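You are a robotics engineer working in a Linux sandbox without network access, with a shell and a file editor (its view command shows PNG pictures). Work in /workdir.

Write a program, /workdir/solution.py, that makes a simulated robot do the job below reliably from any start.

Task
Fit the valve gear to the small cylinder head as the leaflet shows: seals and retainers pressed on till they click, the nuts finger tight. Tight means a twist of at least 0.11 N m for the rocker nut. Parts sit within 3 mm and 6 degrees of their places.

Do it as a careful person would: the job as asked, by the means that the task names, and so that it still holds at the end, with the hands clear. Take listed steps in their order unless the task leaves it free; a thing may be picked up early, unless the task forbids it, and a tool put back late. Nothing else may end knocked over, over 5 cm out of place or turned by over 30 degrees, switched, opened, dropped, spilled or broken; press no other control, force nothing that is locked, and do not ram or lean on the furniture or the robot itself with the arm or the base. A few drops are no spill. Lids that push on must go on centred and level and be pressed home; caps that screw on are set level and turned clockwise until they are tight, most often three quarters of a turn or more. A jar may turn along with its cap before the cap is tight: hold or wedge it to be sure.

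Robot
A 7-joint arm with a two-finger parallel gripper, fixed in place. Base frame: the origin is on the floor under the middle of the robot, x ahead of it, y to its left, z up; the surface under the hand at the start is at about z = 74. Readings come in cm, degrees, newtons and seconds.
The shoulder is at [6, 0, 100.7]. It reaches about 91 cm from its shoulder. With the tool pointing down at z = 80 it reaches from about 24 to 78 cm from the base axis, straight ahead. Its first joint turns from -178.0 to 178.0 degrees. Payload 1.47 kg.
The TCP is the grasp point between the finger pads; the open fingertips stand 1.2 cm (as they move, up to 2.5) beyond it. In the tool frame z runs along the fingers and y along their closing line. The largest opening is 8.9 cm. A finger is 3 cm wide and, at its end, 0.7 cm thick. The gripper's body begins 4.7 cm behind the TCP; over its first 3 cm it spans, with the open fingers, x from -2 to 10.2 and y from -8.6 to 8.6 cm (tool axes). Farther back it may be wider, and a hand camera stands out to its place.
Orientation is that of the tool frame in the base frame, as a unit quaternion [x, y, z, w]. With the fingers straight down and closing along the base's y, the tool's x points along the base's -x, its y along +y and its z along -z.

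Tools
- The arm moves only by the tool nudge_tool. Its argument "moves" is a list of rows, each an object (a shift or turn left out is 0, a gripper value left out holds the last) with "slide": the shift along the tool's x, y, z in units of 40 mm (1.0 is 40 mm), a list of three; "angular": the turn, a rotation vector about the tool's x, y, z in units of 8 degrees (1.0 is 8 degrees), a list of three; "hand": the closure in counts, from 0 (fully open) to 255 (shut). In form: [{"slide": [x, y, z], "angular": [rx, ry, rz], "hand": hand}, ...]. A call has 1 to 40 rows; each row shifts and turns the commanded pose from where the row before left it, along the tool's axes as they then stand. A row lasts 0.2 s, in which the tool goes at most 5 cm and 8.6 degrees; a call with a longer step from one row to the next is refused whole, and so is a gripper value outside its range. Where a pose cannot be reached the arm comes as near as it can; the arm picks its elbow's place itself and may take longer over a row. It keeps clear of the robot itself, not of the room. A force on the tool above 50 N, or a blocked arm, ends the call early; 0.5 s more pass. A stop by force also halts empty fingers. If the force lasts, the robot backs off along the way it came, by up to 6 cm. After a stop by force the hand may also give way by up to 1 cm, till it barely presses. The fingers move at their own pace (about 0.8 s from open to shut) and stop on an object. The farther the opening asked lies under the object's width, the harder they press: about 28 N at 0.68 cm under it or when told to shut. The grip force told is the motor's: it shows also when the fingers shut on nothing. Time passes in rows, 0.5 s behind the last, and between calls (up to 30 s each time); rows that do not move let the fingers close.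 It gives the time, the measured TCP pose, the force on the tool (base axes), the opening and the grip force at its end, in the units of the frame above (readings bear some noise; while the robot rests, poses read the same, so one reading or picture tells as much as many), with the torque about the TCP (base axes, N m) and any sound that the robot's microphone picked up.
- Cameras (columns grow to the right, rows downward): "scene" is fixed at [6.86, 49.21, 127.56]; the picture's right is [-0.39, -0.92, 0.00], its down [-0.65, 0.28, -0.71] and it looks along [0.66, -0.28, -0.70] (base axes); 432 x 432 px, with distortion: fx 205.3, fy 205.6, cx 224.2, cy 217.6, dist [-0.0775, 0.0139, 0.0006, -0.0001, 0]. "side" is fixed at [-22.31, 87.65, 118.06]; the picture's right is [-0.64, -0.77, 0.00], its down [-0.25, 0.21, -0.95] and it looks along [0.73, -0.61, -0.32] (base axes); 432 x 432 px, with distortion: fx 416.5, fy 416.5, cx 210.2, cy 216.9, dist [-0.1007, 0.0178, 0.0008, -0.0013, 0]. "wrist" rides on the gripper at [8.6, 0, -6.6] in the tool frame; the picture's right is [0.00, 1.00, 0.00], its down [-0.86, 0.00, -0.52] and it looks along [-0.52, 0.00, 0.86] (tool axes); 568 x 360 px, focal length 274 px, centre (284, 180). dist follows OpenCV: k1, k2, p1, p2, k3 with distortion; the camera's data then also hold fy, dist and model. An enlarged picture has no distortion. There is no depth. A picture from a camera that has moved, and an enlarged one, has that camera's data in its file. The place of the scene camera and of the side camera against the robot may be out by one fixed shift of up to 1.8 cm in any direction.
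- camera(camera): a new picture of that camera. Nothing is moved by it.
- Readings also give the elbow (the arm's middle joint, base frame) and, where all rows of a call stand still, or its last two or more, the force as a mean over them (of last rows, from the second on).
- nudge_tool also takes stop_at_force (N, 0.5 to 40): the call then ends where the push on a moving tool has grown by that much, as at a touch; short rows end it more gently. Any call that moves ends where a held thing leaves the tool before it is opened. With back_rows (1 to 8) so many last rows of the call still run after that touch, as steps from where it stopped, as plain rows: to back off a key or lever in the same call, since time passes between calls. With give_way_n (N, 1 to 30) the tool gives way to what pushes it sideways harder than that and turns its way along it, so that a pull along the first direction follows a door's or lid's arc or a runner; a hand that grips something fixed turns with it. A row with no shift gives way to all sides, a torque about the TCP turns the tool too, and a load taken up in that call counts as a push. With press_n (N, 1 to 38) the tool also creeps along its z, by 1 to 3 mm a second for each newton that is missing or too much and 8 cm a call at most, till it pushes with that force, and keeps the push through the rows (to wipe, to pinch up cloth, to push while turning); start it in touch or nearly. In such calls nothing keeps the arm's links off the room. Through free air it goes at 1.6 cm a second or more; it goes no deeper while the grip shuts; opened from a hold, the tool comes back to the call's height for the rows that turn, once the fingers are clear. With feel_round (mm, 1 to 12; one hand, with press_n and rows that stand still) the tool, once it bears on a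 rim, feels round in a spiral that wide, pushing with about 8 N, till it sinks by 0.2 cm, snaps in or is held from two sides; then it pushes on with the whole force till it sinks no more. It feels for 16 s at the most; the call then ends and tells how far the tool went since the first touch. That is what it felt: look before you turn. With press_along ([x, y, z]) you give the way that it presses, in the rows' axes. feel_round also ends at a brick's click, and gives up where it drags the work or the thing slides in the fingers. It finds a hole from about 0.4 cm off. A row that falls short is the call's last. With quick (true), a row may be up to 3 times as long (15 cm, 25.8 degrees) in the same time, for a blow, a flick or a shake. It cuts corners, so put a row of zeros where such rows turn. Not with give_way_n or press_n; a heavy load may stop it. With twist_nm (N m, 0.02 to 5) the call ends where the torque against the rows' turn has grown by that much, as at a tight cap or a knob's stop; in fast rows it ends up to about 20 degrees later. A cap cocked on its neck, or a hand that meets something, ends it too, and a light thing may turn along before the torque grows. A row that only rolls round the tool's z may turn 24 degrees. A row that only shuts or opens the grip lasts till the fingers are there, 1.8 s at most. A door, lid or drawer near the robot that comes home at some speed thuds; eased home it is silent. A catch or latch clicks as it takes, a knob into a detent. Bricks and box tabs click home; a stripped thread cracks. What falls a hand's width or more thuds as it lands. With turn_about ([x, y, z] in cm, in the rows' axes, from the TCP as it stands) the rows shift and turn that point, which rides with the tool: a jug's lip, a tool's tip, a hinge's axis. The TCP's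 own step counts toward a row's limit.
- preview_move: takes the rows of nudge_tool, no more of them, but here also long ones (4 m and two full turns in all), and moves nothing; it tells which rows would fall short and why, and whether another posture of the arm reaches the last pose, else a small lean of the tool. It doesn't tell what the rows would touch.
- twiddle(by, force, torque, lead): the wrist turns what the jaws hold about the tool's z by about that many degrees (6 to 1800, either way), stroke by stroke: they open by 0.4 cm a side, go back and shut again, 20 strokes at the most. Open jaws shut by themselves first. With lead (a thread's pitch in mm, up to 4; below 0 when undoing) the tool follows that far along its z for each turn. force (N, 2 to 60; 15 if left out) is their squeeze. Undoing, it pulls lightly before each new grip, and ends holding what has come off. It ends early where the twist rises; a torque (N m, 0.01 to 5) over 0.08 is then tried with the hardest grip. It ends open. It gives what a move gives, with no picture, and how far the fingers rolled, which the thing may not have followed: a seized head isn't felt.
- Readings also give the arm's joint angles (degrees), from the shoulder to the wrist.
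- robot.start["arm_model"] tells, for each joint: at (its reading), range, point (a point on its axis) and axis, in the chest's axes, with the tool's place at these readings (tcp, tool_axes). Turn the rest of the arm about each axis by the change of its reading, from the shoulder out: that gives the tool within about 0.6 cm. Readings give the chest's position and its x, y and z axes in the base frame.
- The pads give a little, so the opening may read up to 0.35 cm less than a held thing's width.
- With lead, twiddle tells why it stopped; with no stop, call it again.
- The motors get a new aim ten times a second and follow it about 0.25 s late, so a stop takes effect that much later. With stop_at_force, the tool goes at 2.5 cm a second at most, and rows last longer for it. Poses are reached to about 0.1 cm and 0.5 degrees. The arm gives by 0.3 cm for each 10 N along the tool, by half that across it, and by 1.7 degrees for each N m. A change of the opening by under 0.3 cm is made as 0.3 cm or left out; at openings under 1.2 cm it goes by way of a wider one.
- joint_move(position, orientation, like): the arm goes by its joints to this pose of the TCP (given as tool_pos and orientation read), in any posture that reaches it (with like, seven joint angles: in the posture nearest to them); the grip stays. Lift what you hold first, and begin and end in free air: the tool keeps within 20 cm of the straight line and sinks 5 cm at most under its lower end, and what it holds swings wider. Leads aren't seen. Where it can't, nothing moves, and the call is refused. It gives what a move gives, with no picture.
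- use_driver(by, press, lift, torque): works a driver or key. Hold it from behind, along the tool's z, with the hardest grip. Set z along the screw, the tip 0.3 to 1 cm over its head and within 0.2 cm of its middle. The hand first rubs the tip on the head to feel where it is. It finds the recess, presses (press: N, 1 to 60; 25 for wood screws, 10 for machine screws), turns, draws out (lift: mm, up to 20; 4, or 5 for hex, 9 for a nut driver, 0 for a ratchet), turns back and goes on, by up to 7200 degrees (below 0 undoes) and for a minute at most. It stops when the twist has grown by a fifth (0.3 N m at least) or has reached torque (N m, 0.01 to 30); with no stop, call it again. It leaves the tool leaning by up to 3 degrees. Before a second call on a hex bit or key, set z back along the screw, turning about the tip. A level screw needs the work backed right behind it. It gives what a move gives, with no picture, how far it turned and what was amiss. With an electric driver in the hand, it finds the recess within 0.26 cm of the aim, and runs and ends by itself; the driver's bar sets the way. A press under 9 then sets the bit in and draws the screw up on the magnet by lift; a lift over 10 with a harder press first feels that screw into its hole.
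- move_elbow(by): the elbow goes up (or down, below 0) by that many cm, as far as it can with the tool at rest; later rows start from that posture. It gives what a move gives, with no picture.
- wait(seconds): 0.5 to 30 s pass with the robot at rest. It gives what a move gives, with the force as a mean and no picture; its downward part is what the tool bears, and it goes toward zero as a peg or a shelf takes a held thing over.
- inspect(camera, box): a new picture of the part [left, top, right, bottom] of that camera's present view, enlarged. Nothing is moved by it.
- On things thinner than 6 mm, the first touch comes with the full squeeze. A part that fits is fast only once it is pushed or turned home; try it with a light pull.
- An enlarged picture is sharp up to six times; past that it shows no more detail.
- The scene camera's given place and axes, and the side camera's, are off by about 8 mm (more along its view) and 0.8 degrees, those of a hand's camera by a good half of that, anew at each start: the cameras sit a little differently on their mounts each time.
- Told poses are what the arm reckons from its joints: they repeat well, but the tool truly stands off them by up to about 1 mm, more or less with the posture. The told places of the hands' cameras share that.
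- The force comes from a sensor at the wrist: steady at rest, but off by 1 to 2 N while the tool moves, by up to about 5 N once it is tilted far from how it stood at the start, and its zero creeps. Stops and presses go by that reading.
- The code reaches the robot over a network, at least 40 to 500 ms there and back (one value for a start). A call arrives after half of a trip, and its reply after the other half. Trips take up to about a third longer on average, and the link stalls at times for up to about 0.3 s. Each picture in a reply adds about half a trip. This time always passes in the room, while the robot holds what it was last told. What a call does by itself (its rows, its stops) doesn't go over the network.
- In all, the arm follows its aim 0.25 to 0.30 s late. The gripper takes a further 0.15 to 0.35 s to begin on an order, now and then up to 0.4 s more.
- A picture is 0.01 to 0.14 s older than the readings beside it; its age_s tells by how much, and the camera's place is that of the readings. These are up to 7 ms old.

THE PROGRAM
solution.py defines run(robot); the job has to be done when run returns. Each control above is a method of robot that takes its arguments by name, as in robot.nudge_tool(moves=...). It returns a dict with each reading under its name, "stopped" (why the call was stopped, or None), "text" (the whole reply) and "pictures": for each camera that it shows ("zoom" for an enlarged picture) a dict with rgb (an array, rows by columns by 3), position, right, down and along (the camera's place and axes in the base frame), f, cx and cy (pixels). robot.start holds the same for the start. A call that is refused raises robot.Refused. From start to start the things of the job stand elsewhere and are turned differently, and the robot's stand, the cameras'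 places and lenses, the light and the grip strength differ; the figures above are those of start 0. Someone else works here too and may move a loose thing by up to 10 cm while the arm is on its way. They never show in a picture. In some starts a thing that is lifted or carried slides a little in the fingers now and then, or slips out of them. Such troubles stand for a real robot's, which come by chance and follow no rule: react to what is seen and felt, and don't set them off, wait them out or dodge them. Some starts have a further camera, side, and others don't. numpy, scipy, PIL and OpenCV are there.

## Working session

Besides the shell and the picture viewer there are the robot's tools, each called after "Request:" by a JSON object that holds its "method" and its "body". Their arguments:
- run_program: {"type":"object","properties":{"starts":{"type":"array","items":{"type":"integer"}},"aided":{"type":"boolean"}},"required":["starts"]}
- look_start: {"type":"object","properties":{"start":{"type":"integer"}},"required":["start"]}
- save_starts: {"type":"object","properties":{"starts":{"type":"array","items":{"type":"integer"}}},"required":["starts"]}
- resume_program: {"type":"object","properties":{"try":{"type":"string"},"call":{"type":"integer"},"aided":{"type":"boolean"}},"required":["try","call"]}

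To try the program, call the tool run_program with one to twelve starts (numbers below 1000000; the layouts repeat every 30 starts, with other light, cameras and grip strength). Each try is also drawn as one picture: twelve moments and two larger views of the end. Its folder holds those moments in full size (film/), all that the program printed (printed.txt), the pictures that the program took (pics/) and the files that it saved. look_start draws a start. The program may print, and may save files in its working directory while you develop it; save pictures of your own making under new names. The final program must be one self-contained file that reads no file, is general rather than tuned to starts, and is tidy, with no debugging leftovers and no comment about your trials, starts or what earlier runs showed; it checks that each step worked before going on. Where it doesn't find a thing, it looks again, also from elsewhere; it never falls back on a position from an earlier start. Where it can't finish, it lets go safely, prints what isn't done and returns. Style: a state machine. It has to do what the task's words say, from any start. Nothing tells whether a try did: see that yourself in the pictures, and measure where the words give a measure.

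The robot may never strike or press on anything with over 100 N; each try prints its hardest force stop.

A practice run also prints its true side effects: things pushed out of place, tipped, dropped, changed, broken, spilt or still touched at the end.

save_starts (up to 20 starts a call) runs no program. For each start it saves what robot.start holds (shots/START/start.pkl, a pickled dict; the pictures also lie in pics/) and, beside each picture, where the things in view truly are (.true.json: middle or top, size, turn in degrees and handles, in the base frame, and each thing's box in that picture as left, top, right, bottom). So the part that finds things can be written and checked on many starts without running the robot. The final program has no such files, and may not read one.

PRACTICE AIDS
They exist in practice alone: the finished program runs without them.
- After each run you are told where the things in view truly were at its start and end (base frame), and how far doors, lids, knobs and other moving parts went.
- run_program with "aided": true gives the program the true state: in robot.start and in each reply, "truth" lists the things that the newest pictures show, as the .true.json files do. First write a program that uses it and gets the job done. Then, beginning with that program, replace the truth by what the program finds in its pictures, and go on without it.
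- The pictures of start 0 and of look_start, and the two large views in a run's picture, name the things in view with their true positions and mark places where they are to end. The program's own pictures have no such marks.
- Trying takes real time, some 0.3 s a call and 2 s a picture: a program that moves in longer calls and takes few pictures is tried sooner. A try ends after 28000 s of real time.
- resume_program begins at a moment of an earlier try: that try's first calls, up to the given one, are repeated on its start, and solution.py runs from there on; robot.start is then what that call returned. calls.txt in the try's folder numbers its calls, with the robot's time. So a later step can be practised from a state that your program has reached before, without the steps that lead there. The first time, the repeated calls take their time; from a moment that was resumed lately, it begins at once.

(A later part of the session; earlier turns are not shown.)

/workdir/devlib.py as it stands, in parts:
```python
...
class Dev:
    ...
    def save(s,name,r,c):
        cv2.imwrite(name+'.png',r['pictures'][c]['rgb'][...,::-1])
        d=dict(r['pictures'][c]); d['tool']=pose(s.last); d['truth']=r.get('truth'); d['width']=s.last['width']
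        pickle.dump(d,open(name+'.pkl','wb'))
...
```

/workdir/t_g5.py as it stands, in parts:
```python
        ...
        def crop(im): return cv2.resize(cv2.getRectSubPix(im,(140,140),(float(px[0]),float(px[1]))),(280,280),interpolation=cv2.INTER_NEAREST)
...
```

Request:
{"method": "run_program", "body": {"starts": [300,303,305,307,311,314,316,319,321,323,326,329]}}

```text
start 300: the program ran to its end; ended at 2166 s after 1016 calls; force stops 0; side effects: none; picture: runs/035_start300/film.png
truly, at the start (base frame, cm): checking spring middle [45.9, 65.3, 76.2], turned 179.0 degrees; rocker arm middle [40.7, -17.3, 75.6], turned -63.0 degrees; checking spring middle [59.3, 45.5, 76.2], turned 45.0 degrees; rocker arm middle [59.6, -6.0, 74.8], turned 48.0 degrees; checking spring middle [34.4, 30.5, 76.2], turned 127.0 degrees; rocker arm middle [37.5, 11.8, 74.8], turned -8.0 degrees; checking spring middle [40.4, 31.5, 76.2], turned 177.0 degrees; rocker arm middle [37.9, -8.7, 75.6], turned 17.0 degrees; stem seal middle [31.7, 51.6, 74.7], turned -170.0 degrees; spring retainer middle [45.0, 56.1, 75.8], turned -90.0 degrees; rocker nut middle [47.1, -24.1, 74.8], turned -164.0 degrees; stem seal middle [60.6, 60.9, 74.7], turned -39.0 degrees; spring retainer middle [45.0, 50.7, 75.8], turned -90.0 degrees; rocker nut middle [67.9, -19.4, 74.8], turned 107.0 degrees; stem seal middle [62.4, 35.9, 74.7], turned 154.0 degrees; spring retainer middle [45.0, 45.3, 75.8], turned -90.0 degrees
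truly, at the end (base frame, cm): checking spring middle [47.4, 22.9, 82.8], turned 121.0 degrees; rocker arm middle [50.6, 28.7, 86.6], turned -90.0 degrees; checking spring middle [47.4, 28.7, 82.8], turned 0.0 degrees; rocker arm middle [50.6, 22.9, 86.6], turned -91.0 degrees; checking spring middle [47.5, 17.1, 82.8], turned 82.0 degrees; rocker arm middle [50.6, 11.3, 86.6], turned -91.0 degrees; checking spring middle [47.4, 11.4, 82.8], turned 14.0 degrees; rocker arm middle [50.6, 17.1, 86.6], turned -90.0 degrees; stem seal middle [47.4, 28.7, 82.3], turned 134.0 degrees; spring retainer middle [47.4, 28.7, 85.1], turned -150.0 degrees; rocker nut middle [51.2, 22.9, 88.4], turned -109.0 degrees; stem seal middle [47.4, 22.9, 82.3], turned -7.0 degrees; spring retainer middle [47.4, 22.9, 85.1], turned -150.0 degrees; rocker nut middle [51.2, 17.1, 88.4], turned -110.0 degrees; stem seal middle [47.4, 17.1, 82.3], turned -173.0 degrees; spring retainer middle [47.4, 17.1, 85.1], turned -134.0 degrees
Setback: the yellow seal has slipped.
The valve gear is fitted.

start 303: the program ran to its end; ended at 2067 s after 853 calls; force stops 0; side effects: none; picture: runs/035_start303/film.png
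truly, at the start (base frame, cm): checking spring middle [57.8, 6.0, 77.0], turned 40.0 degrees; rocker arm middle [70.6, -45.0, 75.3], turned -113.0 degrees; checking spring middle [46.3, 14.3, 77.0], turned 78.0 degrees; rocker arm middle [43.0, -45.8, 74.8], turned -129.0 degrees; checking spring middle [48.3, -13.7, 76.2], turned -99.0 degrees; rocker arm middle [41.8, -29.2, 74.8], turned 174.0 degrees; checking spring middle [48.6, 25.4, 76.2], turned -73.0 degrees; rocker arm middle [55.9, -57.1, 75.6], turned 167.0 degrees; stem seal middle [45.7, -6.4, 74.7], turned -111.0 degrees; spring retainer middle [52.7, 17.5, 75.8], turned -88.0 degrees; rocker nut middle [65.6, -50.9, 75.6], turned 129.0 degrees; stem seal middle [73.1, 1.6, 74.7], turned -135.0 degrees; spring retainer middle [52.9, 12.1, 75.8], turned -88.0 degrees; rocker nut middle [64.0, -54.3, 75.6], turned -90.0 degrees; stem seal middle [66.9, 11.3, 74.7], turned 164.0 degrees; spring retainer middle [53.2, 6.7, 75.8], turned -88.0 degrees
truly, at the end (base frame, cm): checking spring middle [57.4, -22.9, 82.8], turned 40.0 degrees; rocker arm middle [60.6, -17.1, 86.6], turned -90.0 degrees; checking spring middle [57.4, -17.1, 82.8], turned 64.0 degrees; rocker arm middle [60.6, -22.9, 86.6], turned -90.0 degrees; checking spring middle [57.3, -28.7, 82.8], turned -54.0 degrees; rocker arm middle [60.6, -28.7, 86.6], turned -90.0 degrees; checking spring middle [57.3, -11.3, 82.8], turned -105.0 degrees; rocker arm middle [60.5, -11.3, 86.6], turned -90.0 degrees; stem seal middle [57.4, -28.7, 82.3], turned -101.0 degrees; spring retainer middle [57.4, -11.3, 85.1], turned -103.0 degrees; rocker nut middle [61.2, -11.3, 88.4], turned 74.0 degrees; stem seal middle [57.4, -22.9, 82.3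], turned -150.0 degrees; spring retainer middle [57.4, -17.1, 85.1], turned -88.0 degrees; rocker nut middle [61.2, -28.7, 88.4], turned 73.0 degrees; stem seal middle [57.4, -17.1, 82.3], turned 150.0 degrees; spring retainer middle [57.4, -22.9, 85.1], turned -103.0 degrees
The valve gear is fitted.

start 305: the program ran to its end; ended at 2111 s after 984 calls; force stops 0; side effects: none; picture: runs/035_start305/film.png
truly, at the start (base frame, cm): checking spring middle [42.8, 9.2, 76.2], turned 128.0 degrees; rocker arm middle [44.0, -44.1, 74.8], turned -174.0 degrees; checking spring middle [69.6, 23.3, 76.2], turned 137.0 degrees; rocker arm middle [40.6, -14.1, 75.6], turned 102.0 degrees; checking spring middle [58.3, 55.4, 76.2], turned 112.0 degrees; rocker arm middle [67.4, -28.6, 74.8], turned 120.0 degrees; checking spring middle [44.9, 35.7, 77.0], turned -67.0 degrees; rocker arm middle [51.3, -26.6, 75.6], turned -81.0 degrees; stem seal middle [37.3, 42.9, 74.7], turned -111.0 degrees; spring retainer middle [50.0, 41.1, 75.8], turned -90.0 degrees; rocker nut middle [64.5, -7.5, 74.8], turned -80.0 degrees; stem seal middle [37.9, 29.6, 74.7], turned 149.0 degrees; spring retainer middle [50.0, 35.7, 75.8], turned -90.0 degrees; rocker nut middle [44.9, 14.2, 74.8], turned 122.0 degrees; stem seal middle [54.9, 39.1, 75.5], turned -162.0 degrees; spring retainer middle [50.0, 30.3, 75.8], turned -90.0 degrees
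truly, at the end (base frame, cm): checking spring middle [52.4, -3.7, 82.8], turned 82.0 degrees; rocker arm middle [55.5, 13.7, 86.6], turned -91.0 degrees; checking spring middle [52.4, 2.1, 82.8], turned 107.0 degrees; rocker arm middle [55.6, -3.7, 86.6], turned -90.0 degrees; checking spring middle [52.4, 13.7, 82.8], turned 75.0 degrees; rocker arm middle [55.6, 7.9, 86.6], turned -90.0 degrees; checking spring middle [52.4, 7.9, 82.8], turned -111.0 degrees; rocker arm middle [55.6, 2.1, 86.6], turned -90.0 degrees; stem seal middle [52.4, -3.7, 82.3], turned -144.0 degrees; spring retainer middle [52.4, 13.7, 85.1], turned -135.0 degrees; rocker nut middle [56.2, 2.1, 88.4], turned -109.0 degrees; stem seal middle [52.4, 2.1, 82.3], turned 149.0 degrees; spring retainer middle [52.4, 7.9, 85.1], turned -135.0 degrees; rocker nut middle [56.2, -3.7, 88.4], turned 72.0 degrees; stem seal middle [52.4, 7.9, 82.3], turned -176.0 degrees; spring retainer middle [52.4, 2.1, 85.1], turned -135.0 degrees
Setback: the rocker arm has slipped.
Setback: the rocker arm has slipped.
The valve gear is fitted.

start 307: the program ran to its end; ended at 1997 s after 875 calls; force stops 0; side effects: none; picture: runs/035_start307/film.png
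truly, at the start (base frame, cm): checking spring middle [38.2, 57.5, 76.2], turned -166.0 degrees; rocker arm middle [32.5, -4.7, 74.8], turned 135.0 degrees; checking spring middle [35.4, 19.3, 76.2], turned 118.0 degrees; rocker arm middle [61.1, -14.2, 74.8], turned -88.0 degrees; checking spring middle [49.9, 48.5, 77.0], turned 72.0 degrees; rocker arm middle [32.3, -28.0, 74.8], turned 151.0 degrees; checking spring middle [38.3, 3.4, 76.2], turned -148.0 degrees; rocker arm middle [51.5, -35.2, 74.8], turned 19.0 degrees; stem seal middle [51.5, 31.1, 75.5], turned -169.0 degrees; spring retainer middle [44.1, 46.9, 75.8], turned -86.0 degrees; rocker nut middle [47.8, -24.4, 75.6], turned -150.0 degrees; stem seal middle [64.7, 30.6, 74.7], turned -170.0 degrees; spring retainer middle [44.5, 41.6, 75.8], turned -86.0 degrees; rocker nut middle [36.9, 12.2, 74.8], turned -171.0 degrees; stem seal middle [31.4, 1.6, 74.7], turned -4.0 degrees; spring retainer middle [44.9, 36.2, 75.8], turned -86.0 degrees
truly, at the end (base frame, cm): checking spring middle [47.4, 12.9, 82.8], turned 134.0 degrees; rocker arm middle [50.6, 1.3, 86.6], turned -90.0 degrees; checking spring middle [47.4, 1.3, 82.8], turned 88.0 degrees; rocker arm middle [50.6, 7.1, 86.6], turned -90.0 degrees; checking spring middle [47.4, 18.7, 82.8], turned 27.0 degrees; rocker arm middle [50.6, 12.9, 86.6], turned -90.0 degrees; checking spring middle [47.4, 7.1, 82.8], turned 167.0 degrees; rocker arm middle [50.5, 18.6, 86.6], turned -90.0 degrees; stem seal middle [47.4, 1.3, 82.3], turned 105.0 degrees; spring retainer middle [47.4, 18.7, 85.1], turned -130.0 degrees; rocker nut middle [51.2, 12.9, 88.4], turned -112.0 degrees; stem seal middle [47.4, 12.9, 82.3], turned 161.0 degrees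; spring retainer middle [47.4, 12.9, 85.1], turned -145.0 degrees; rocker nut middle [51.2, 1.3, 88.4], turned 80.0 degrees; stem seal middle [47.4, 7.1, 82.3], turned -105.0 degrees; spring retainer middle [47.4, 7.1, 85.1], turned -145.0 degrees
The valve gear is fitted.

start 311: the program ran to its end; ended at 2007 s after 819 calls; force stops 0; side effects: none; picture: runs/035_start311/film.png
truly, at the start (base frame, cm): checking spring middle [47.8, 28.1, 76.2], turned -147.0 degrees; rocker arm middle [77.4, -34.0, 74.8], turned -74.0 degrees; checking spring middle [50.0, 17.0, 76.2], turned 6.0 degrees; rocker arm middle [52.8, -10.2, 74.8], turned -166.0 degrees; checking spring middle [67.6, 17.9, 77.0], turned 94.0 degrees; rocker arm middle [61.3, -34.6, 75.6], turned -108.0 degrees; checking spring middle [61.4, 28.6, 76.2], turned -23.0 degrees; rocker arm middle [44.9, -42.3, 74.8], turned 156.0 degrees; stem seal middle [48.0, -4.2, 74.7], turned -43.0 degrees; spring retainer middle [63.1, 19.7, 75.8], turned -91.0 degrees; rocker nut middle [51.0, -18.2, 74.8], turned 79.0 degrees; stem seal middle [48.3, -8.0, 74.7], turned -44.0 degrees; spring retainer middle [63.0, 14.3, 75.8], turned -91.0 degrees; rocker nut middle [46.9, -15.8, 74.8], turned -60.0 degrees; stem seal middle [48.6, -27.5, 74.7], turned 149.0 degrees; spring retainer middle [62.9, 8.9, 75.8], turned -91.0 degrees
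truly, at the end (base frame, cm): checking spring middle [62.4, -6.3, 82.8], turned -177.0 degrees; rocker arm middle [65.5, -12.1, 86.6], turned -90.0 degrees; checking spring middle [62.3, -17.9, 82.8], turned -9.0 degrees; rocker arm middle [65.5, -23.7, 86.6], turned -90.0 degrees; checking spring middle [62.4, -23.7, 82.8], turned 77.0 degrees; rocker arm middle [65.6, -17.9, 86.6], turned -90.0 degrees; checking spring middle [62.4, -12.1, 82.8], turned -53.0 degrees; rocker arm middle [65.6, -6.3, 86.6], turned -92.0 degrees; stem seal middle [62.3, -23.7, 82.3], turned 32.0 degrees; spring retainer middle [62.4, -6.3, 85.1], turned -106.0 degrees; rocker nut middle [66.1, -23.7, 88.4], turned 73.0 degrees; stem seal middle [62.3, -12.1, 82.3], turned -44.0 degrees; spring retainer middle [62.3, -12.1, 85.1], turned -92.0 degrees; rocker nut middle [66.1, -17.9, 88.4], turned 73.0 degrees; stem seal middle [62.3, -17.9, 82.3], turned 177.0 degrees; spring retainer middle [62.3, -17.9, 85.1], turned -92.0 degrees
The valve gear is fitted.

start 314: the program ran to its end; ended at 1920 s after 900 calls; force stops 0; side effects: none; picture: runs/035_start314/film.png
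truly, at the start (base frame, cm): checking spring middle [3.0, 59.7, 76.2], turned -148.0 degrees; rocker arm middle [35.2, 24.2, 74.8], turned 123.0 degrees; checking spring middle [22.6, 54.6, 77.0], turned 57.0 degrees; rocker arm middle [57.1, 19.9, 75.6], turned 125.0 degrees; checking spring middle [23.9, 29.4, 76.2], turned 49.0 degrees; rocker arm middle [64.4, -6.6, 74.8], turned -113.0 degrees; checking spring middle [10.9, 40.6, 76.2], turned 15.0 degrees; rocker arm middle [70.8, 5.3, 75.2], turned -113.0 degrees; stem seal middle [33.2, 56.1, 74.7], turned -22.0 degrees; spring retainer middle [13.4, 57.3, 75.8], turned -45.0 degrees; rocker nut middle [65.2, 25.7, 74.8], turned 9.0 degrees; stem seal middle [16.8, 48.4, 75.5], turned 160.0 degrees; spring retainer middle [17.2, 53.5, 75.8], turned -45.0 degrees; rocker nut middle [49.8, 41.0, 74.8], turned -136.0 degrees; stem seal middle [29.8, 58.3, 74.7], turned -121.0 degrees; spring retainer middle [21.0, 49.7, 75.8], turned -45.0 degrees
truly, at the end (base frame, cm): checking spring middle [34.5, 39.6, 82.8], turned 167.0 degrees; rocker arm middle [49.1, 29.6, 86.6], turned -45.0 degrees; checking spring middle [42.7, 31.5, 82.8], turned 27.0 degrees; rocker arm middle [44.9, 33.8, 86.6], turned -45.0 degrees; checking spring middle [46.8, 27.4, 82.8], turned 33.0 degrees; rocker arm middle [36.7, 42.0, 86.6], turned -45.0 degrees; checking spring middle [38.6, 35.6, 82.8], turned -31.0 degrees; rocker arm middle [40.9, 37.8, 86.6], turned -45.0 degrees; stem seal middle [34.5, 39.7, 82.3], turned -90.0 degrees; spring retainer middle [34.5, 39.7, 85.1], turned -90.0 degrees; rocker nut middle [45.4, 34.2, 88.4], turned -62.0 degrees; stem seal middle [38.6, 35.6, 82.3], turned 129.0 degrees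; spring retainer middle [38.6, 35.6, 85.1], turned -90.0 degrees; rocker nut middle [49.5, 30.1, 88.4], turned -62.0 degrees; stem seal middle [42.7, 31.5, 82.3], turned -150.0 degrees; spring retainer middle [42.7, 31.5, 85.1], turned -45.0 degrees
The valve gear is fitted.

start 316: the program ran to its end; ended at 1885 s after 881 calls; force stops 0; side effects: none; picture: runs/035_start316/film.png
truly, at the start (base frame, cm): checking spring middle [64.8, 48.5, 76.2], turned 28.0 degrees; rocker arm middle [55.0, -22.8, 75.6], turned -165.0 degrees; checking spring middle [44.7, 11.3, 76.2], turned -106.0 degrees; rocker arm middle [68.9, -42.7, 74.8], turned 78.0 degrees; checking spring middle [46.4, -12.8, 76.2], turned 164.0 degrees; rocker arm middle [51.1, -33.1, 75.6], turned 159.0 degrees; checking spring middle [62.4, 30.1, 77.0], turned -18.0 degrees; rocker arm middle [54.1, -45.3, 74.8], turned -154.0 degrees; stem seal middle [42.7, 29.2, 74.7], turned 5.0 degrees; spring retainer middle [55.0, 36.1, 75.8], turned -90.0 degrees; rocker nut middle [47.8, -2.9, 74.8], turned -73.0 degrees; stem seal middle [41.6, 24.7, 74.7], turned -17.0 degrees; spring retainer middle [55.0, 30.7, 75.8], turned -90.0 degrees; rocker nut middle [42.6, -1.5, 74.8], turned 31.0 degrees; stem seal middle [53.7, 47.9, 74.7], turned -175.0 degrees; spring retainer middle [55.0, 25.3, 75.8], turned -90.0 degrees
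truly, at the end (base frame, cm): checking spring middle [57.3, 8.7, 82.8], turned -14.0 degrees; rocker arm middle [60.6, -8.7, 86.6], turned -90.0 degrees; checking spring middle [57.4, -8.7, 82.8], turned -121.0 degrees; rocker arm middle [60.6, 2.9, 86.6], turned -90.0 degrees; checking spring middle [57.4, -2.9, 82.8], turned 179.0 degrees; rocker arm middle [60.6, -2.9, 86.6], turned -90.0 degrees; checking spring middle [57.4, 2.9, 82.8], turned -44.0 degrees; rocker arm middle [60.6, 8.7, 86.6], turned -90.0 degrees; stem seal middle [57.4, -8.7, 82.3], turned -43.0 degrees; spring retainer middle [57.4, 8.7, 85.1], turned -108.0 degrees; rocker nut middle [61.2, -8.7, 88.4], turned 70.0 degrees; stem seal middle [57.4, -2.9, 82.3], turned -57.0 degrees; spring retainer middle [57.4, 2.9, 85.1], turned -150.0 degrees; rocker nut middle [61.2, 2.9, 88.4], turned 130.0 degrees; stem seal middle [57.4, 2.9, 82.3], turned 137.0 degrees; spring retainer middle [57.4, -2.9, 85.1], turned -90.0 degrees
The valve gear is fitted.

start 319: the program ran to its end; ended at 1964 s after 838 calls; force stops 0; side effects: none; picture: runs/035_start319/film.png
truly, at the start (base frame, cm): checking spring middle [17.0, 43.9, 76.2], turned -107.0 degrees; rocker arm middle [65.3, 37.8, 74.8], turned 106.0 degrees; checking spring middle [15.5, 79.4, 76.2], turned 35.0 degrees; rocker arm middle [61.9, 9.6, 75.6], turned 85.0 degrees; checking spring middle [14.3, 55.2, 77.0], turned -81.0 degrees; rocker arm middle [64.7, 27.4, 75.3], turned -42.0 degrees; checking spring middle [21.4, 40.0, 76.2], turned 122.0 degrees; rocker arm middle [77.6, 28.4, 74.8], turned -119.0 degrees; stem seal middle [19.9, 66.1, 75.5], turned -46.0 degrees; spring retainer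 middle [13.4, 64.4, 75.8], turned -45.0 degrees; rocker nut middle [47.1, 12.8, 74.8], turned -79.0 degrees; stem seal middle [33.1, 61.7, 74.7], turned -156.0 degrees; spring retainer middle [17.2, 60.6, 75.8], turned -45.0 degrees; rocker nut middle [28.3, 32.8, 74.8], turned -159.0 degrees; stem seal middle [39.3, 20.5, 74.7], turned -147.0 degrees; spring retainer middle [21.0, 56.8, 75.8], turned -45.0 degrees
truly, at the end (base frame, cm): checking spring middle [34.5, 46.8, 82.8], turned 149.0 degrees; rocker arm middle [49.0, 36.7, 86.6], turned -45.0 degrees; checking spring middle [38.5, 42.7, 82.8], turned -5.0 degrees; rocker arm middle [40.8, 44.9, 86.6], turned -45.0 degrees; checking spring middle [42.7, 38.6, 82.8], turned -111.0 degrees; rocker arm middle [44.9, 40.8, 86.6], turned -45.0 degrees; checking spring middle [46.8, 34.5, 82.8], turned 92.0 degrees; rocker arm middle [36.7, 49.0, 86.6], turned -45.0 degrees; stem seal middle [46.7, 34.4, 82.3], turned -47.0 degrees; spring retainer middle [34.4, 46.7, 85.1], turned -90.0 degrees; rocker nut middle [41.2, 45.3, 88.4], turned 119.0 degrees; stem seal middle [38.5, 42.6, 82.3], turned 175.0 degrees; spring retainer middle [38.5, 42.6, 85.1], turned -105.0 degrees; rocker nut middle [49.4, 37.1, 88.4], turned 116.0 degrees; stem seal middle [42.6, 38.5, 82.3], turned -132.0 degrees; spring retainer middle [42.6, 38.5, 85.1], turned -90.0 degrees
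The valve gear is fitted.

start 321: the program ran to its end; ended at 2149 s after 1118 calls; force stops 0; side effects: none; picture: runs/035_start321/film.png
truly, at the start (base frame, cm): checking spring middle [60.2, 32.5, 76.2], turned 124.0 degrees; rocker arm middle [69.4, -57.7, 74.8], turned 110.0 degrees; checking spring middle [44.1, 18.2, 76.2], turned 90.0 degrees; rocker arm middle [45.9, -24.1, 74.8], turned -44.0 degrees; checking spring middle [56.0, 27.8, 76.2], turned -91.0 degrees; rocker arm middle [54.2, -51.7, 75.6], turned -177.0 degrees; checking spring middle [75.9, 1.3, 76.2], turned -116.0 degrees; rocker arm middle [66.1, -35.5, 75.2], turned -27.0 degrees; stem seal middle [43.2, -6.1, 74.7], turned -146.0 degrees; spring retainer middle [55.0, 21.1, 75.8], turned -90.0 degrees; rocker nut middle [43.1, -33.0, 74.8], turned -80.0 degrees; stem seal middle [47.3, -14.4, 74.7], turned -35.0 degrees; spring retainer middle [55.0, 15.7, 75.8], turned -90.0 degrees; rocker nut middle [49.6, -33.6, 75.6], turned -62.0 degrees; stem seal middle [73.9, 19.2, 74.7], turned -48.0 degrees; spring retainer middle [55.0, 10.3, 75.8], turned -90.0 degrees
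truly, at the end (base frame, cm): checking spring middle [57.4, -6.3, 82.8], turned 100.0 degrees; rocker arm middle [60.5, -6.2, 86.6], turned -90.0 degrees; checking spring middle [57.3, -17.9, 82.8], turned 60.0 degrees; rocker arm middle [60.6, -23.7, 86.6], turned -90.0 degrees; checking spring middle [57.4, -12.1, 82.8], turned -133.0 degrees; rocker arm middle [60.6, -12.1, 86.6], turned -90.0 degrees; checking spring middle [57.4, -23.7, 82.8], turned -116.0 degrees; rocker arm middle [60.6, -17.9, 86.6], turned -90.0 degrees; stem seal middle [57.3, -6.3, 82.3], turned -129.0 degrees; spring retainer middle [57.3, -6.3, 85.1], turned -106.0 degrees; rocker nut middle [61.1, -17.9, 88.4], turned -107.0 degrees; stem seal middle [57.3, -17.9, 82.3], turned -66.0 degrees; spring retainer middle [57.3, -12.1, 85.1], turned -90.0 degrees; rocker nut middle [61.1, -23.7, 88.4], turned 68.0 degrees; spring retainer middle [57.3, -17.9, 85.1], turned -90.0 degrees; rocker nut middle [61.1, -6.3, 88.4], turned 133.0 degrees
Setback: the spring has slipped.
Setback: the rocker arm has slipped.
Setback: the rocker arm has slipped.
Setback: the nut has slipped.
The valve gear is fitted.

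start 323: the program ran to its end; ended at 1792 s after 816 calls; force stops 0; side effects: none; picture: runs/035_start323/film.png
truly, at the start (base frame, cm): checking spring middle [42.0, 50.4, 76.2], turned -137.0 degrees; rocker arm middle [40.0, -6.8, 74.8], turned 151.0 degrees; checking spring middle [36.4, 41.8, 75.3], turned -105.0 degrees; rocker arm middle [41.7, 9.0, 74.8], turned 49.0 degrees; checking spring middle [40.0, 16.2, 76.2], turned 94.0 degrees; rocker arm middle [63.4, -36.5, 74.8], turned 91.0 degrees; checking spring middle [35.6, 20.0, 76.2], turned -81.0 degrees; rocker arm middle [47.1, -40.2, 74.8], turned 102.0 degrees; stem seal middle [64.5, 36.3, 74.7], turned 98.0 degrees; spring retainer middle [50.0, 41.1, 75.8], turned -90.0 degrees; rocker nut middle [62.1, -13.3, 74.8], turned -130.0 degrees; stem seal middle [36.3, 28.2, 74.7], turned 148.0 degrees; spring retainer middle [50.0, 35.7, 75.8], turned -90.0 degrees; rocker nut middle [45.4, -6.8, 74.8], turned -110.0 degrees; stem seal middle [68.7, 42.9, 74.7], turned -62.0 degrees; spring retainer middle [50.0, 30.3, 75.8], turned -90.0 degrees
truly, at the end (base frame, cm): checking spring middle [52.5, 13.7, 82.8], turned 164.0 degrees; rocker arm middle [55.6, 2.1, 86.6], turned -90.0 degrees; checking spring middle [52.4, 7.9, 82.8], turned -86.0 degrees; rocker arm middle [55.6, -3.7, 86.6], turned -90.0 degrees; checking spring middle [52.5, -3.7, 82.8], turned 78.0 degrees; rocker arm middle [55.6, 7.9, 86.6], turned -90.0 degrees; checking spring middle [52.4, 2.1, 82.8], turned -111.0 degrees; rocker arm middle [55.6, 13.7, 86.6], turned -90.0 degrees; spring retainer middle [52.4, 13.7, 85.1], turned -135.0 degrees; rocker nut middle [56.2, 2.1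, 88.4], turned -106.0 degrees; spring retainer middle [52.4, 7.9, 85.1], turned -150.0 degrees; rocker nut middle [56.2, -3.7, 88.4], turned -100.0 degrees; spring retainer middle [52.4, 2.1, 85.1], turned -135.0 degrees; rocker nut middle [56.2, 13.7, 88.4], turned -107.0 degrees; stem seal middle [52.4, -3.7, 82.3], turned -123.0 degrees; spring retainer middle [52.4, -3.7, 85.1], turned -90.0 degrees
The valve gear is fitted.

start 326: the program ran to its end; ended at 2000 s after 903 calls; force stops 0; side effects: none; picture: runs/035_start326/film.png
truly, at the start (base frame, cm): checking spring middle [67.0, 49.6, 76.2], turned 14.0 degrees; rocker arm middle [43.5, -2.6, 74.8], turned 164.0 degrees; checking spring middle [39.2, 29.9, 76.2], turned -122.0 degrees; rocker arm middle [39.0, -17.0, 74.8], turned -124.0 degrees; checking spring middle [34.9, 17.2, 76.2], turned -104.0 degrees; rocker arm middle [38.0, -32.3, 74.8], turned 50.0 degrees; checking spring middle [48.0, 52.6, 76.2], turned 61.0 degrees; rocker arm middle [50.9, -14.2, 75.6], turned 151.0 degrees; stem seal middle [44.0, 16.2, 74.7], turned 49.0 degrees; spring retainer middle [50.0, 41.1, 75.8], turned -90.0 degrees; rocker nut middle [61.6, -12.9, 75.6], turned 19.0 degrees; stem seal middle [41.0, 8.6, 74.7], turned 171.0 degrees; spring retainer middle [50.0, 35.7, 75.8], turned -90.0 degrees; rocker nut middle [48.0, -43.1, 74.8], turned 109.0 degrees; spring retainer middle [50.0, 30.3, 75.8], turned -90.0 degrees; rocker nut middle [67.4, -40.4, 74.8], turned 175.0 degrees
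truly, at the end (base frame, cm): checking spring middle [52.3, 2.1, 82.8], turned -41.0 degrees; rocker arm middle [55.5, -3.7, 86.6], turned -90.0 degrees; checking spring middle [52.3, -3.7, 82.8], turned -166.0 degrees; rocker arm middle [55.5, 7.9, 86.6], turned -90.0 degrees; checking spring middle [52.4, 13.7, 82.8], turned 151.0 degrees; rocker arm middle [55.5, 13.7, 86.6], turned -90.0 degrees; checking spring middle [52.3, 7.9, 82.8], turned 15.0 degrees; rocker arm middle [55.5, 2.1, 86.6], turned -90.0 degrees; stem seal middle [52.3, -3.7, 82.3], turned 34.0 degrees; spring retainer middle [52.3, 13.7, 85.1], turned -135.0 degrees; rocker nut middle [56.1, -3.7, 88.4], turned -50.0 degrees; stem seal middle [52.3, 2.1, 82.3], turned 158.0 degrees; spring retainer middle [52.3, 7.9, 85.1], turned -135.0 degrees; rocker nut middle [56.1, 13.7, 88.4], turned 12.0 degrees; spring retainer middle [52.3, 2.1, 85.1], turned -150.0 degrees; rocker nut middle [56.1, 7.9, 88.4], turned 69.0 degrees
The valve gear is fitted.

start 329: the program ran to its end; ended at 2206 s after 1008 calls; force stops 0; side effects: none; picture: runs/035_start329/film.png
truly, at the start (base frame, cm): checking spring middle [36.8, 44.3, 77.0], turned -116.0 degrees; rocker arm middle [80.1, -19.3, 74.8], turned -163.0 degrees; checking spring middle [19.0, 35.1, 76.2], turned -171.0 degrees; rocker arm middle [84.6, -7.6, 75.3], turned -133.0 degrees; checking spring middle [26.2, 57.4, 76.2], turned -159.0 degrees; rocker arm middle [59.3, -6.4, 74.8], turned -110.0 degrees; checking spring middle [55.6, 6.3, 76.2], turned -149.0 degrees; rocker arm middle [71.5, -9.1, 75.6], turned -172.0 degrees; stem seal middle [29.0, 61.5, 74.7], turned 132.0 degrees; spring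 retainer middle [27.5, 43.2, 75.8], turned -45.0 degrees; rocker nut middle [90.3, -0.6, 74.8], turned -5.0 degrees; stem seal middle [19.2, 47.1, 74.7], turned 179.0 degrees; spring retainer middle [31.3, 39.4, 75.8], turned -45.0 degrees; rocker nut middle [36.3, 18.9, 74.8], turned 10.0 degrees; stem seal middle [38.2, 38.9, 75.5], turned -58.0 degrees; spring retainer middle [35.2, 35.6, 75.8], turned -45.0 degrees
truly, at the end (base frame, cm): checking spring middle [56.9, 17.3, 82.8], turned -124.0 degrees; rocker arm middle [50.9, 27.8, 86.6], turned -45.0 degrees; checking spring middle [52.7, 21.4, 82.8], turned 157.0 degrees; rocker arm middle [55.0, 23.7, 86.6], turned -45.0 degrees; checking spring middle [48.6, 25.5, 82.8], turned 180.0 degrees; rocker arm middle [63.2, 15.5, 86.6], turned -45.0 degrees; checking spring middle [61.0, 13.2, 82.8], turned -119.0 degrees; rocker arm middle [59.1, 19.6, 86.6], turned -45.0 degrees; spring retainer middle [48.6, 25.5, 85.1], turned 57.0 degrees; rocker nut middle [51.3, 28.2, 88.4], turned 114.0 degrees; stem seal middle [52.7, 21.4, 82.3], turned 150.0 degrees; spring retainer middle [52.7, 21.4, 85.1], turned -45.0 degrees; rocker nut middle [63.6, 15.9, 88.4], turned 113.0 degrees; spring retainer middle [56.8, 17.3, 85.1], turned -45.0 degrees; rocker nut middle [59.5, 20.0, 88.4], turned 113.0 degrees; stem seal middle [60.9, 13.2, 82.3], turned -25.0 degrees
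Setback: the retainer has slipped.
Setback: the retainer is not on its post.
Setback: the rocker arm has slipped.
Setback: the nut has slipped.
The valve gear is fitted.
```

```bash
cd /workdir; cmp solution.py final_035.py && echo same; ls runs | grep 035; ls runs/035_start300 runs/035_start300/film
```

```text
same
035_start300
035_start303
035_start305
035_start307
035_start311
035_start314
035_start316
035_start319
035_start321
035_start323
035_start326
035_start329
runs/035_start300:
calls.txt
film
film.png
pics
printed.txt
solution.py

runs/035_start300/film:
00_0s.png
01_48s.png
02_95s.png
03_176s.png
04_283s.png
05_454s.png
06_728s.png
07_901s.png
08_1110s.png
09_1408s.png
10_1821s.png
11_2166s.png
```

View /workdir/runs/035_start329/film.png

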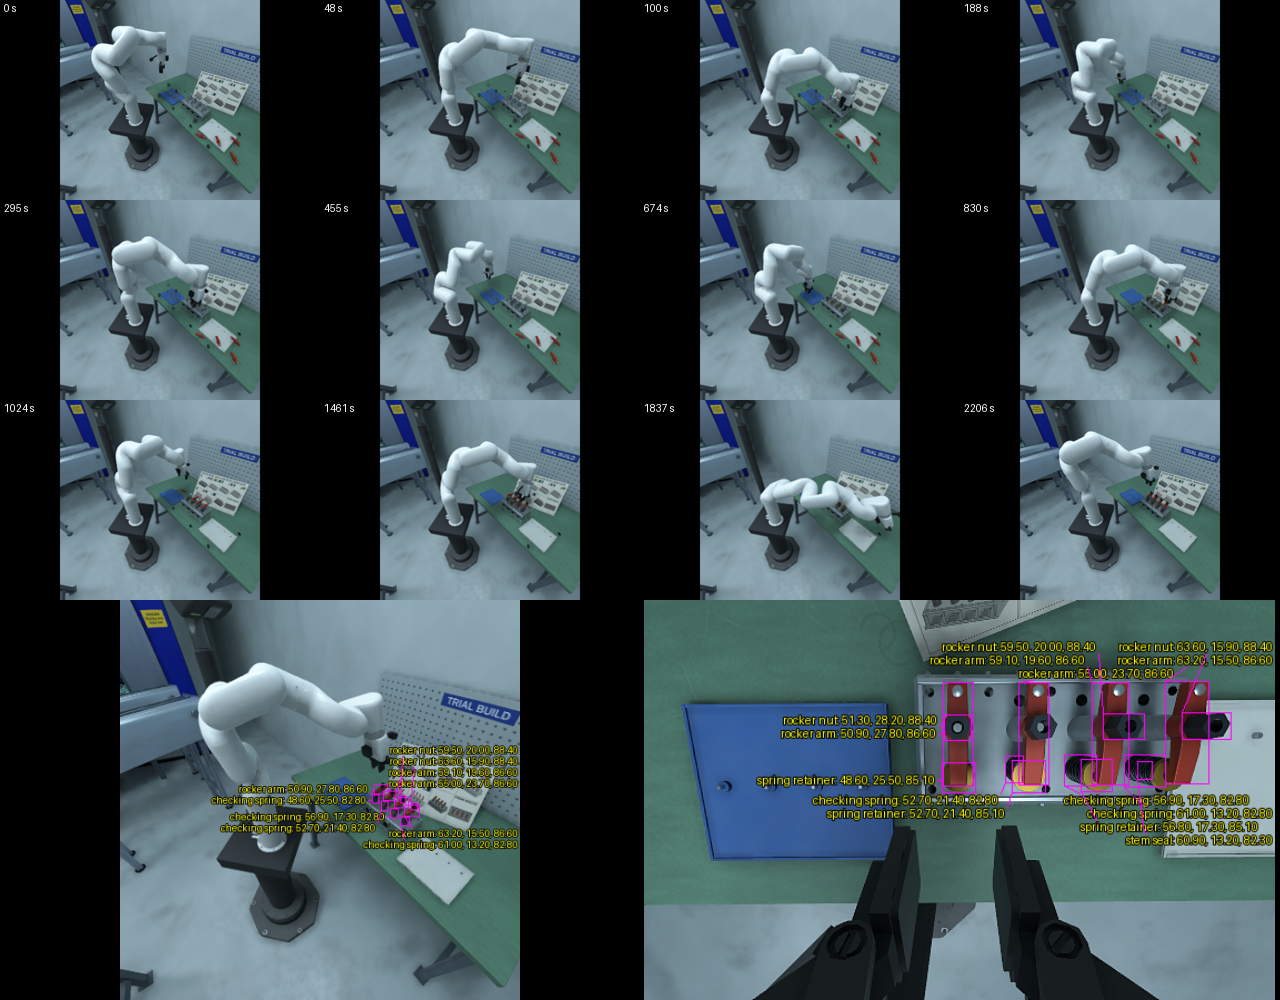

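```bash
cd /workdir
python3 - <<'E'
from PIL import Image, ImageDraw
import glob
ds=sorted(glob.glob('runs/035_start*'))
for k in range(2):
    im=Image.new('RGB',(1280,1200))
    for i,d in enumerate(ds[k*6:k*6+6]):
        f=Image.open(d+'/film.png').convert('RGB').crop((640,600,1280,1000))
        ImageDraw.Draw(f).text((5,385),d,fill=(255,255,255))
        im.paste(f,((i%2)*640,(i//2)*400))
    im.save(f'v/end035_{k}.png')
E
head -5 runs/035_start300/calls.txt; grep -i twiddle runs/035_start300/calls.txt | head -20; grep -n "twiddle" -B25 -A25 solution.py | sed -n 1,170p
```

```text
1 1.4 s nudge_tool
2 3.9 s joint_move
3 5.0 s wait
4 5.2 s camera
5 6.5 s wait
805 1288.1 s twiddle
806 1337.7 s twiddle
807 1387.0 s twiddle
808 1399.3 s twiddle
852 1515.1 s twiddle
853 1564.0 s twiddle
854 1614.2 s twiddle
855 1626.7 s twiddle
923 1771.8 s twiddle
924 1820.8 s twiddle
925 1870.5 s twiddle
926 1882.7 s twiddle
992 2030.6 s twiddle
993 2079.8 s twiddle
994 2129.9 s twiddle
995 2142.2 s twiddle
223-        return True
224-
225-    def slide(self, pose, step=3.0, **options):
226-        """Goes to a pose in a straight line, `step` cm a row; False if it is stopped on the way."""
227-        start = self.aim
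228-        shift, spin = pose.p - start.p, turn_between(start.R, pose.R)
229-        count = int(np.clip(np.ceil(max(norm(shift) / step, norm(spin) / 6)), 1, 40))
230-        rows = [{"slide": ((start.R @ turn(spin * i / count)).T @ shift / count / 4).tolist(),
231-                 "angular": (spin / count / 8).tolist()} for i in range(count)]
232-        self.note(self.robot.nudge_tool(moves=rows, **options))
233-        share = (self.pose.p - start.p) @ shift / max(shift @ shift, 1e-6) if self.stopped else 1.0
234-        self.aim = start.toward(pose, np.clip(share, 0, 1))
235-        return not self.stopped
236-
237-    def rise(self, height, **options):
238-        return self.slide(self.aim.shifted(height * UP), **options)
239-
240-    def feel_round(self, reach):
241-        """Pushes lightly along the fingers and spirals out by `reach` mm until the held part sinks."""
242-        self.note(self.robot.nudge_tool(moves=[{"slide": [0, 0, 0]}] * 10, press_n=10, feel_round=reach))
243-        self.aim = Pose(self.pose.p, self.aim.R)
244-
245-    def grip(self, width):
246-        self.note(self.robot.nudge_tool(moves=[{"hand": float(np.clip(255 * (1 - width / OPEN), 0, 255))}]))
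247-
248:    def twiddle(self, **options):
249:        self.note(self.robot.twiddle(**options))
250-        self.aim = self.pose
251-
252-
253-# ---------------------------------------------------------------------------------------------
254-# Pictures, the cylinder head and the hand camera's true mounting
255-# ---------------------------------------------------------------------------------------------
256-
257-PICTURE = np.array([568, 360])
258-FOCAL = 274.4
259-
260-# The head's frame lies in the middle of its deck, x from the valves towards the studs.
261-DECK_Z = BENCH_Z + 6.55
262-STATIONS = (-8.7, -2.9, 2.9, 8.7)
263-PORTS = ("EX", "IN", "IN", "EX")
264-STEM_X, STEM_TIP = -2.6, 5.8
265-STUD_X, STUD_TIP = 1.2, 7.8
266-HOLES = np.array([(-4.6, y, 0) for y in (-11.3, 0, 11.3)]
267-                 + [(4.6, y, 0) for y in (-11.3, -5.8, 0, 5.8, 11.3)]
268-                 + [(3.8, y, 0) for y in STATIONS])
269-HOLE_RADII = np.array([0.385] * 8 + [0.485] * 4)
270-
271-
272-def disc(diameter):
273-    size = max(1, int(diameter) // 2 * 2 + 1)
274-    return cv2.getStructuringElement(cv2.MORPH_ELLIPSE, (size, size))
--
1663-    def thread(self):
1664-        """Lowers the part over its post, feeling round where it catches."""
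1665-        arm, seat = self.arm, self.kind.seat
1666-        above, end = self.seated(seat.tip + 0.6 - seat.z), self.seated(seat.waits)
1667-        arm.slide(above)
1668-        for attempt in range(4):
1669-            if attempt:
1670-                arm.feel_round(1 + attempt)
1671-                arm.rise(0.4)
1672-                arm.settle()
1673-            arm.rise(end.p[2] - 0.15 - arm.aim.p[2], step=0.3, stop_at_force=TOUCH_FORCE)
1674-            short = arm.pose.p[2] - end.p[2]
1675-            if self.kind is NUT and short < 0.13 and not self.slipped():
1676-                return self.tighten
1677-            if self.kind is not NUT and short < (0.6 if attempt else 0.13) or self.slipped():
1678-                self.let_go()
1679-                return self.feel_seat
1680-        arm.rise(above.p[2] + 4.0 - arm.aim.p[2])
1681-        self.check_hold()
1682-        return self.put_back
1683-
1684-    def tighten(self):
1685-        """Runs the nut down until the wrist feels the full twist."""
1686-        self.grasp = self.scene.load = None
1687-        for _ in range(6):
1688:            self.arm.twiddle(by=720, force=15, torque=NUT_TORQUE, lead=NUT_LEAD)
1689-            self.tight = "torque asked" in self.arm.stopped
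1690-            if self.tight:
1691-                break
1692-        return self.feel_seat
1693-
1694-    def feel_seat(self):
1695-        """Sets the fingertips on the part to feel how high it sits, and presses it home if it is to click."""
1696-        arm, kind, seat = self.arm, self.kind, self.kind.seat
1697-        top = self.head.out([seat.x, STATIONS[self.station], seat.z + kind.height + tip_reach(seat.gap)])
1698-        above = Pose(top + (seat.waits + 0.8) * UP, self.seated().R)
1699-        arm.rise(above.p[2] - arm.aim.p[2])
1700-        arm.settle(tolerance=0.0)
1701-        arm.slide(above)
1702-        arm.grip(seat.gap)
1703-        arm.rise(top[2] - 0.5 - arm.aim.p[2], step=0.15, stop_at_force=TOUCH_FORCE)
1704-        self.excess = arm.pose.p[2] - top[2]
1705-        for force in CLICK_FORCES if seat.clicks and -SEAT_TOLERANCE < self.excess < 0.7 else ():
1706-            if "snap" not in arm.heard:
1707-                arm.rise(-2.8, step=0.08, stop_at_force=force)
1708-        arm.rise(2.5)
1709-        arm.grip(self.plan.grasp.opening)
1710-        arm.rise(CLEAR_Z - arm.aim.p[2])
1711-        arm.settle()
1712-        if self.excess <= -SEAT_TOLERANCE:
1713-            raise Setback(f"the {kind.name} is not on its post")
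1714-        if "snap" in arm.heard if seat.clicks else self.excess < SEAT_TOLERANCE and (self.tight or kind is not NUT):
1715-            return self.tick_off
1716-        return self.take_off
1717-
1718-    def take_off(self):
1719-        """Tries a part that doesn't seem home with a light pull; if it comes, it goes back to the bench."""
1720-        arm, kind, grasp = self.arm, self.kind, self.plan.grasp
1721-        arm.slide(self.seated(max(self.excess, 0.0)), 0.5, stop_at_force=TOUCH_FORCE)
1722-        for _ in range(4 if kind is NUT else 0):
1723:            arm.twiddle(by=-1080, force=15, lead=-NUT_LEAD)
1724-            if "come off" in arm.stopped:
1725-                break
1726-        arm.grip(0)
1727-        self.take(grasp)
1728-        self.check_hold()
1729-        fast = not arm.rise(1.0, step=0.1, stop_at_force=7)
1730-        if fast:
1731-            self.let_go()
1732-        arm.rise(CLEAR_Z - arm.aim.p[2])
1733-        self.check_hold()
1734-        if not fast:
1735-            return self.put_back
1736-        if kind.seat.clicks and self.excess < SEAT_TOLERANCE:
1737-            return self.tick_off
1738-        return self.give_up(f"a {kind.name} is stuck on its post")
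1739-
1740-    def tick_off(self):
1741-        kind, station = self.steps.pop(0)
1742-        self.scene.stacks[station].append(kind)
1743-        for part in self.scene.parts:
1744-            if part.kind not in self.scene.loose_kinds():
1745-                part.sure, part.misfit = False, np.inf
1746-        self.scene.misses.clear()
1747-        self.visits.clear()
1748-        if kind is ROCKER and not self.straighten(station, 3.0):
```

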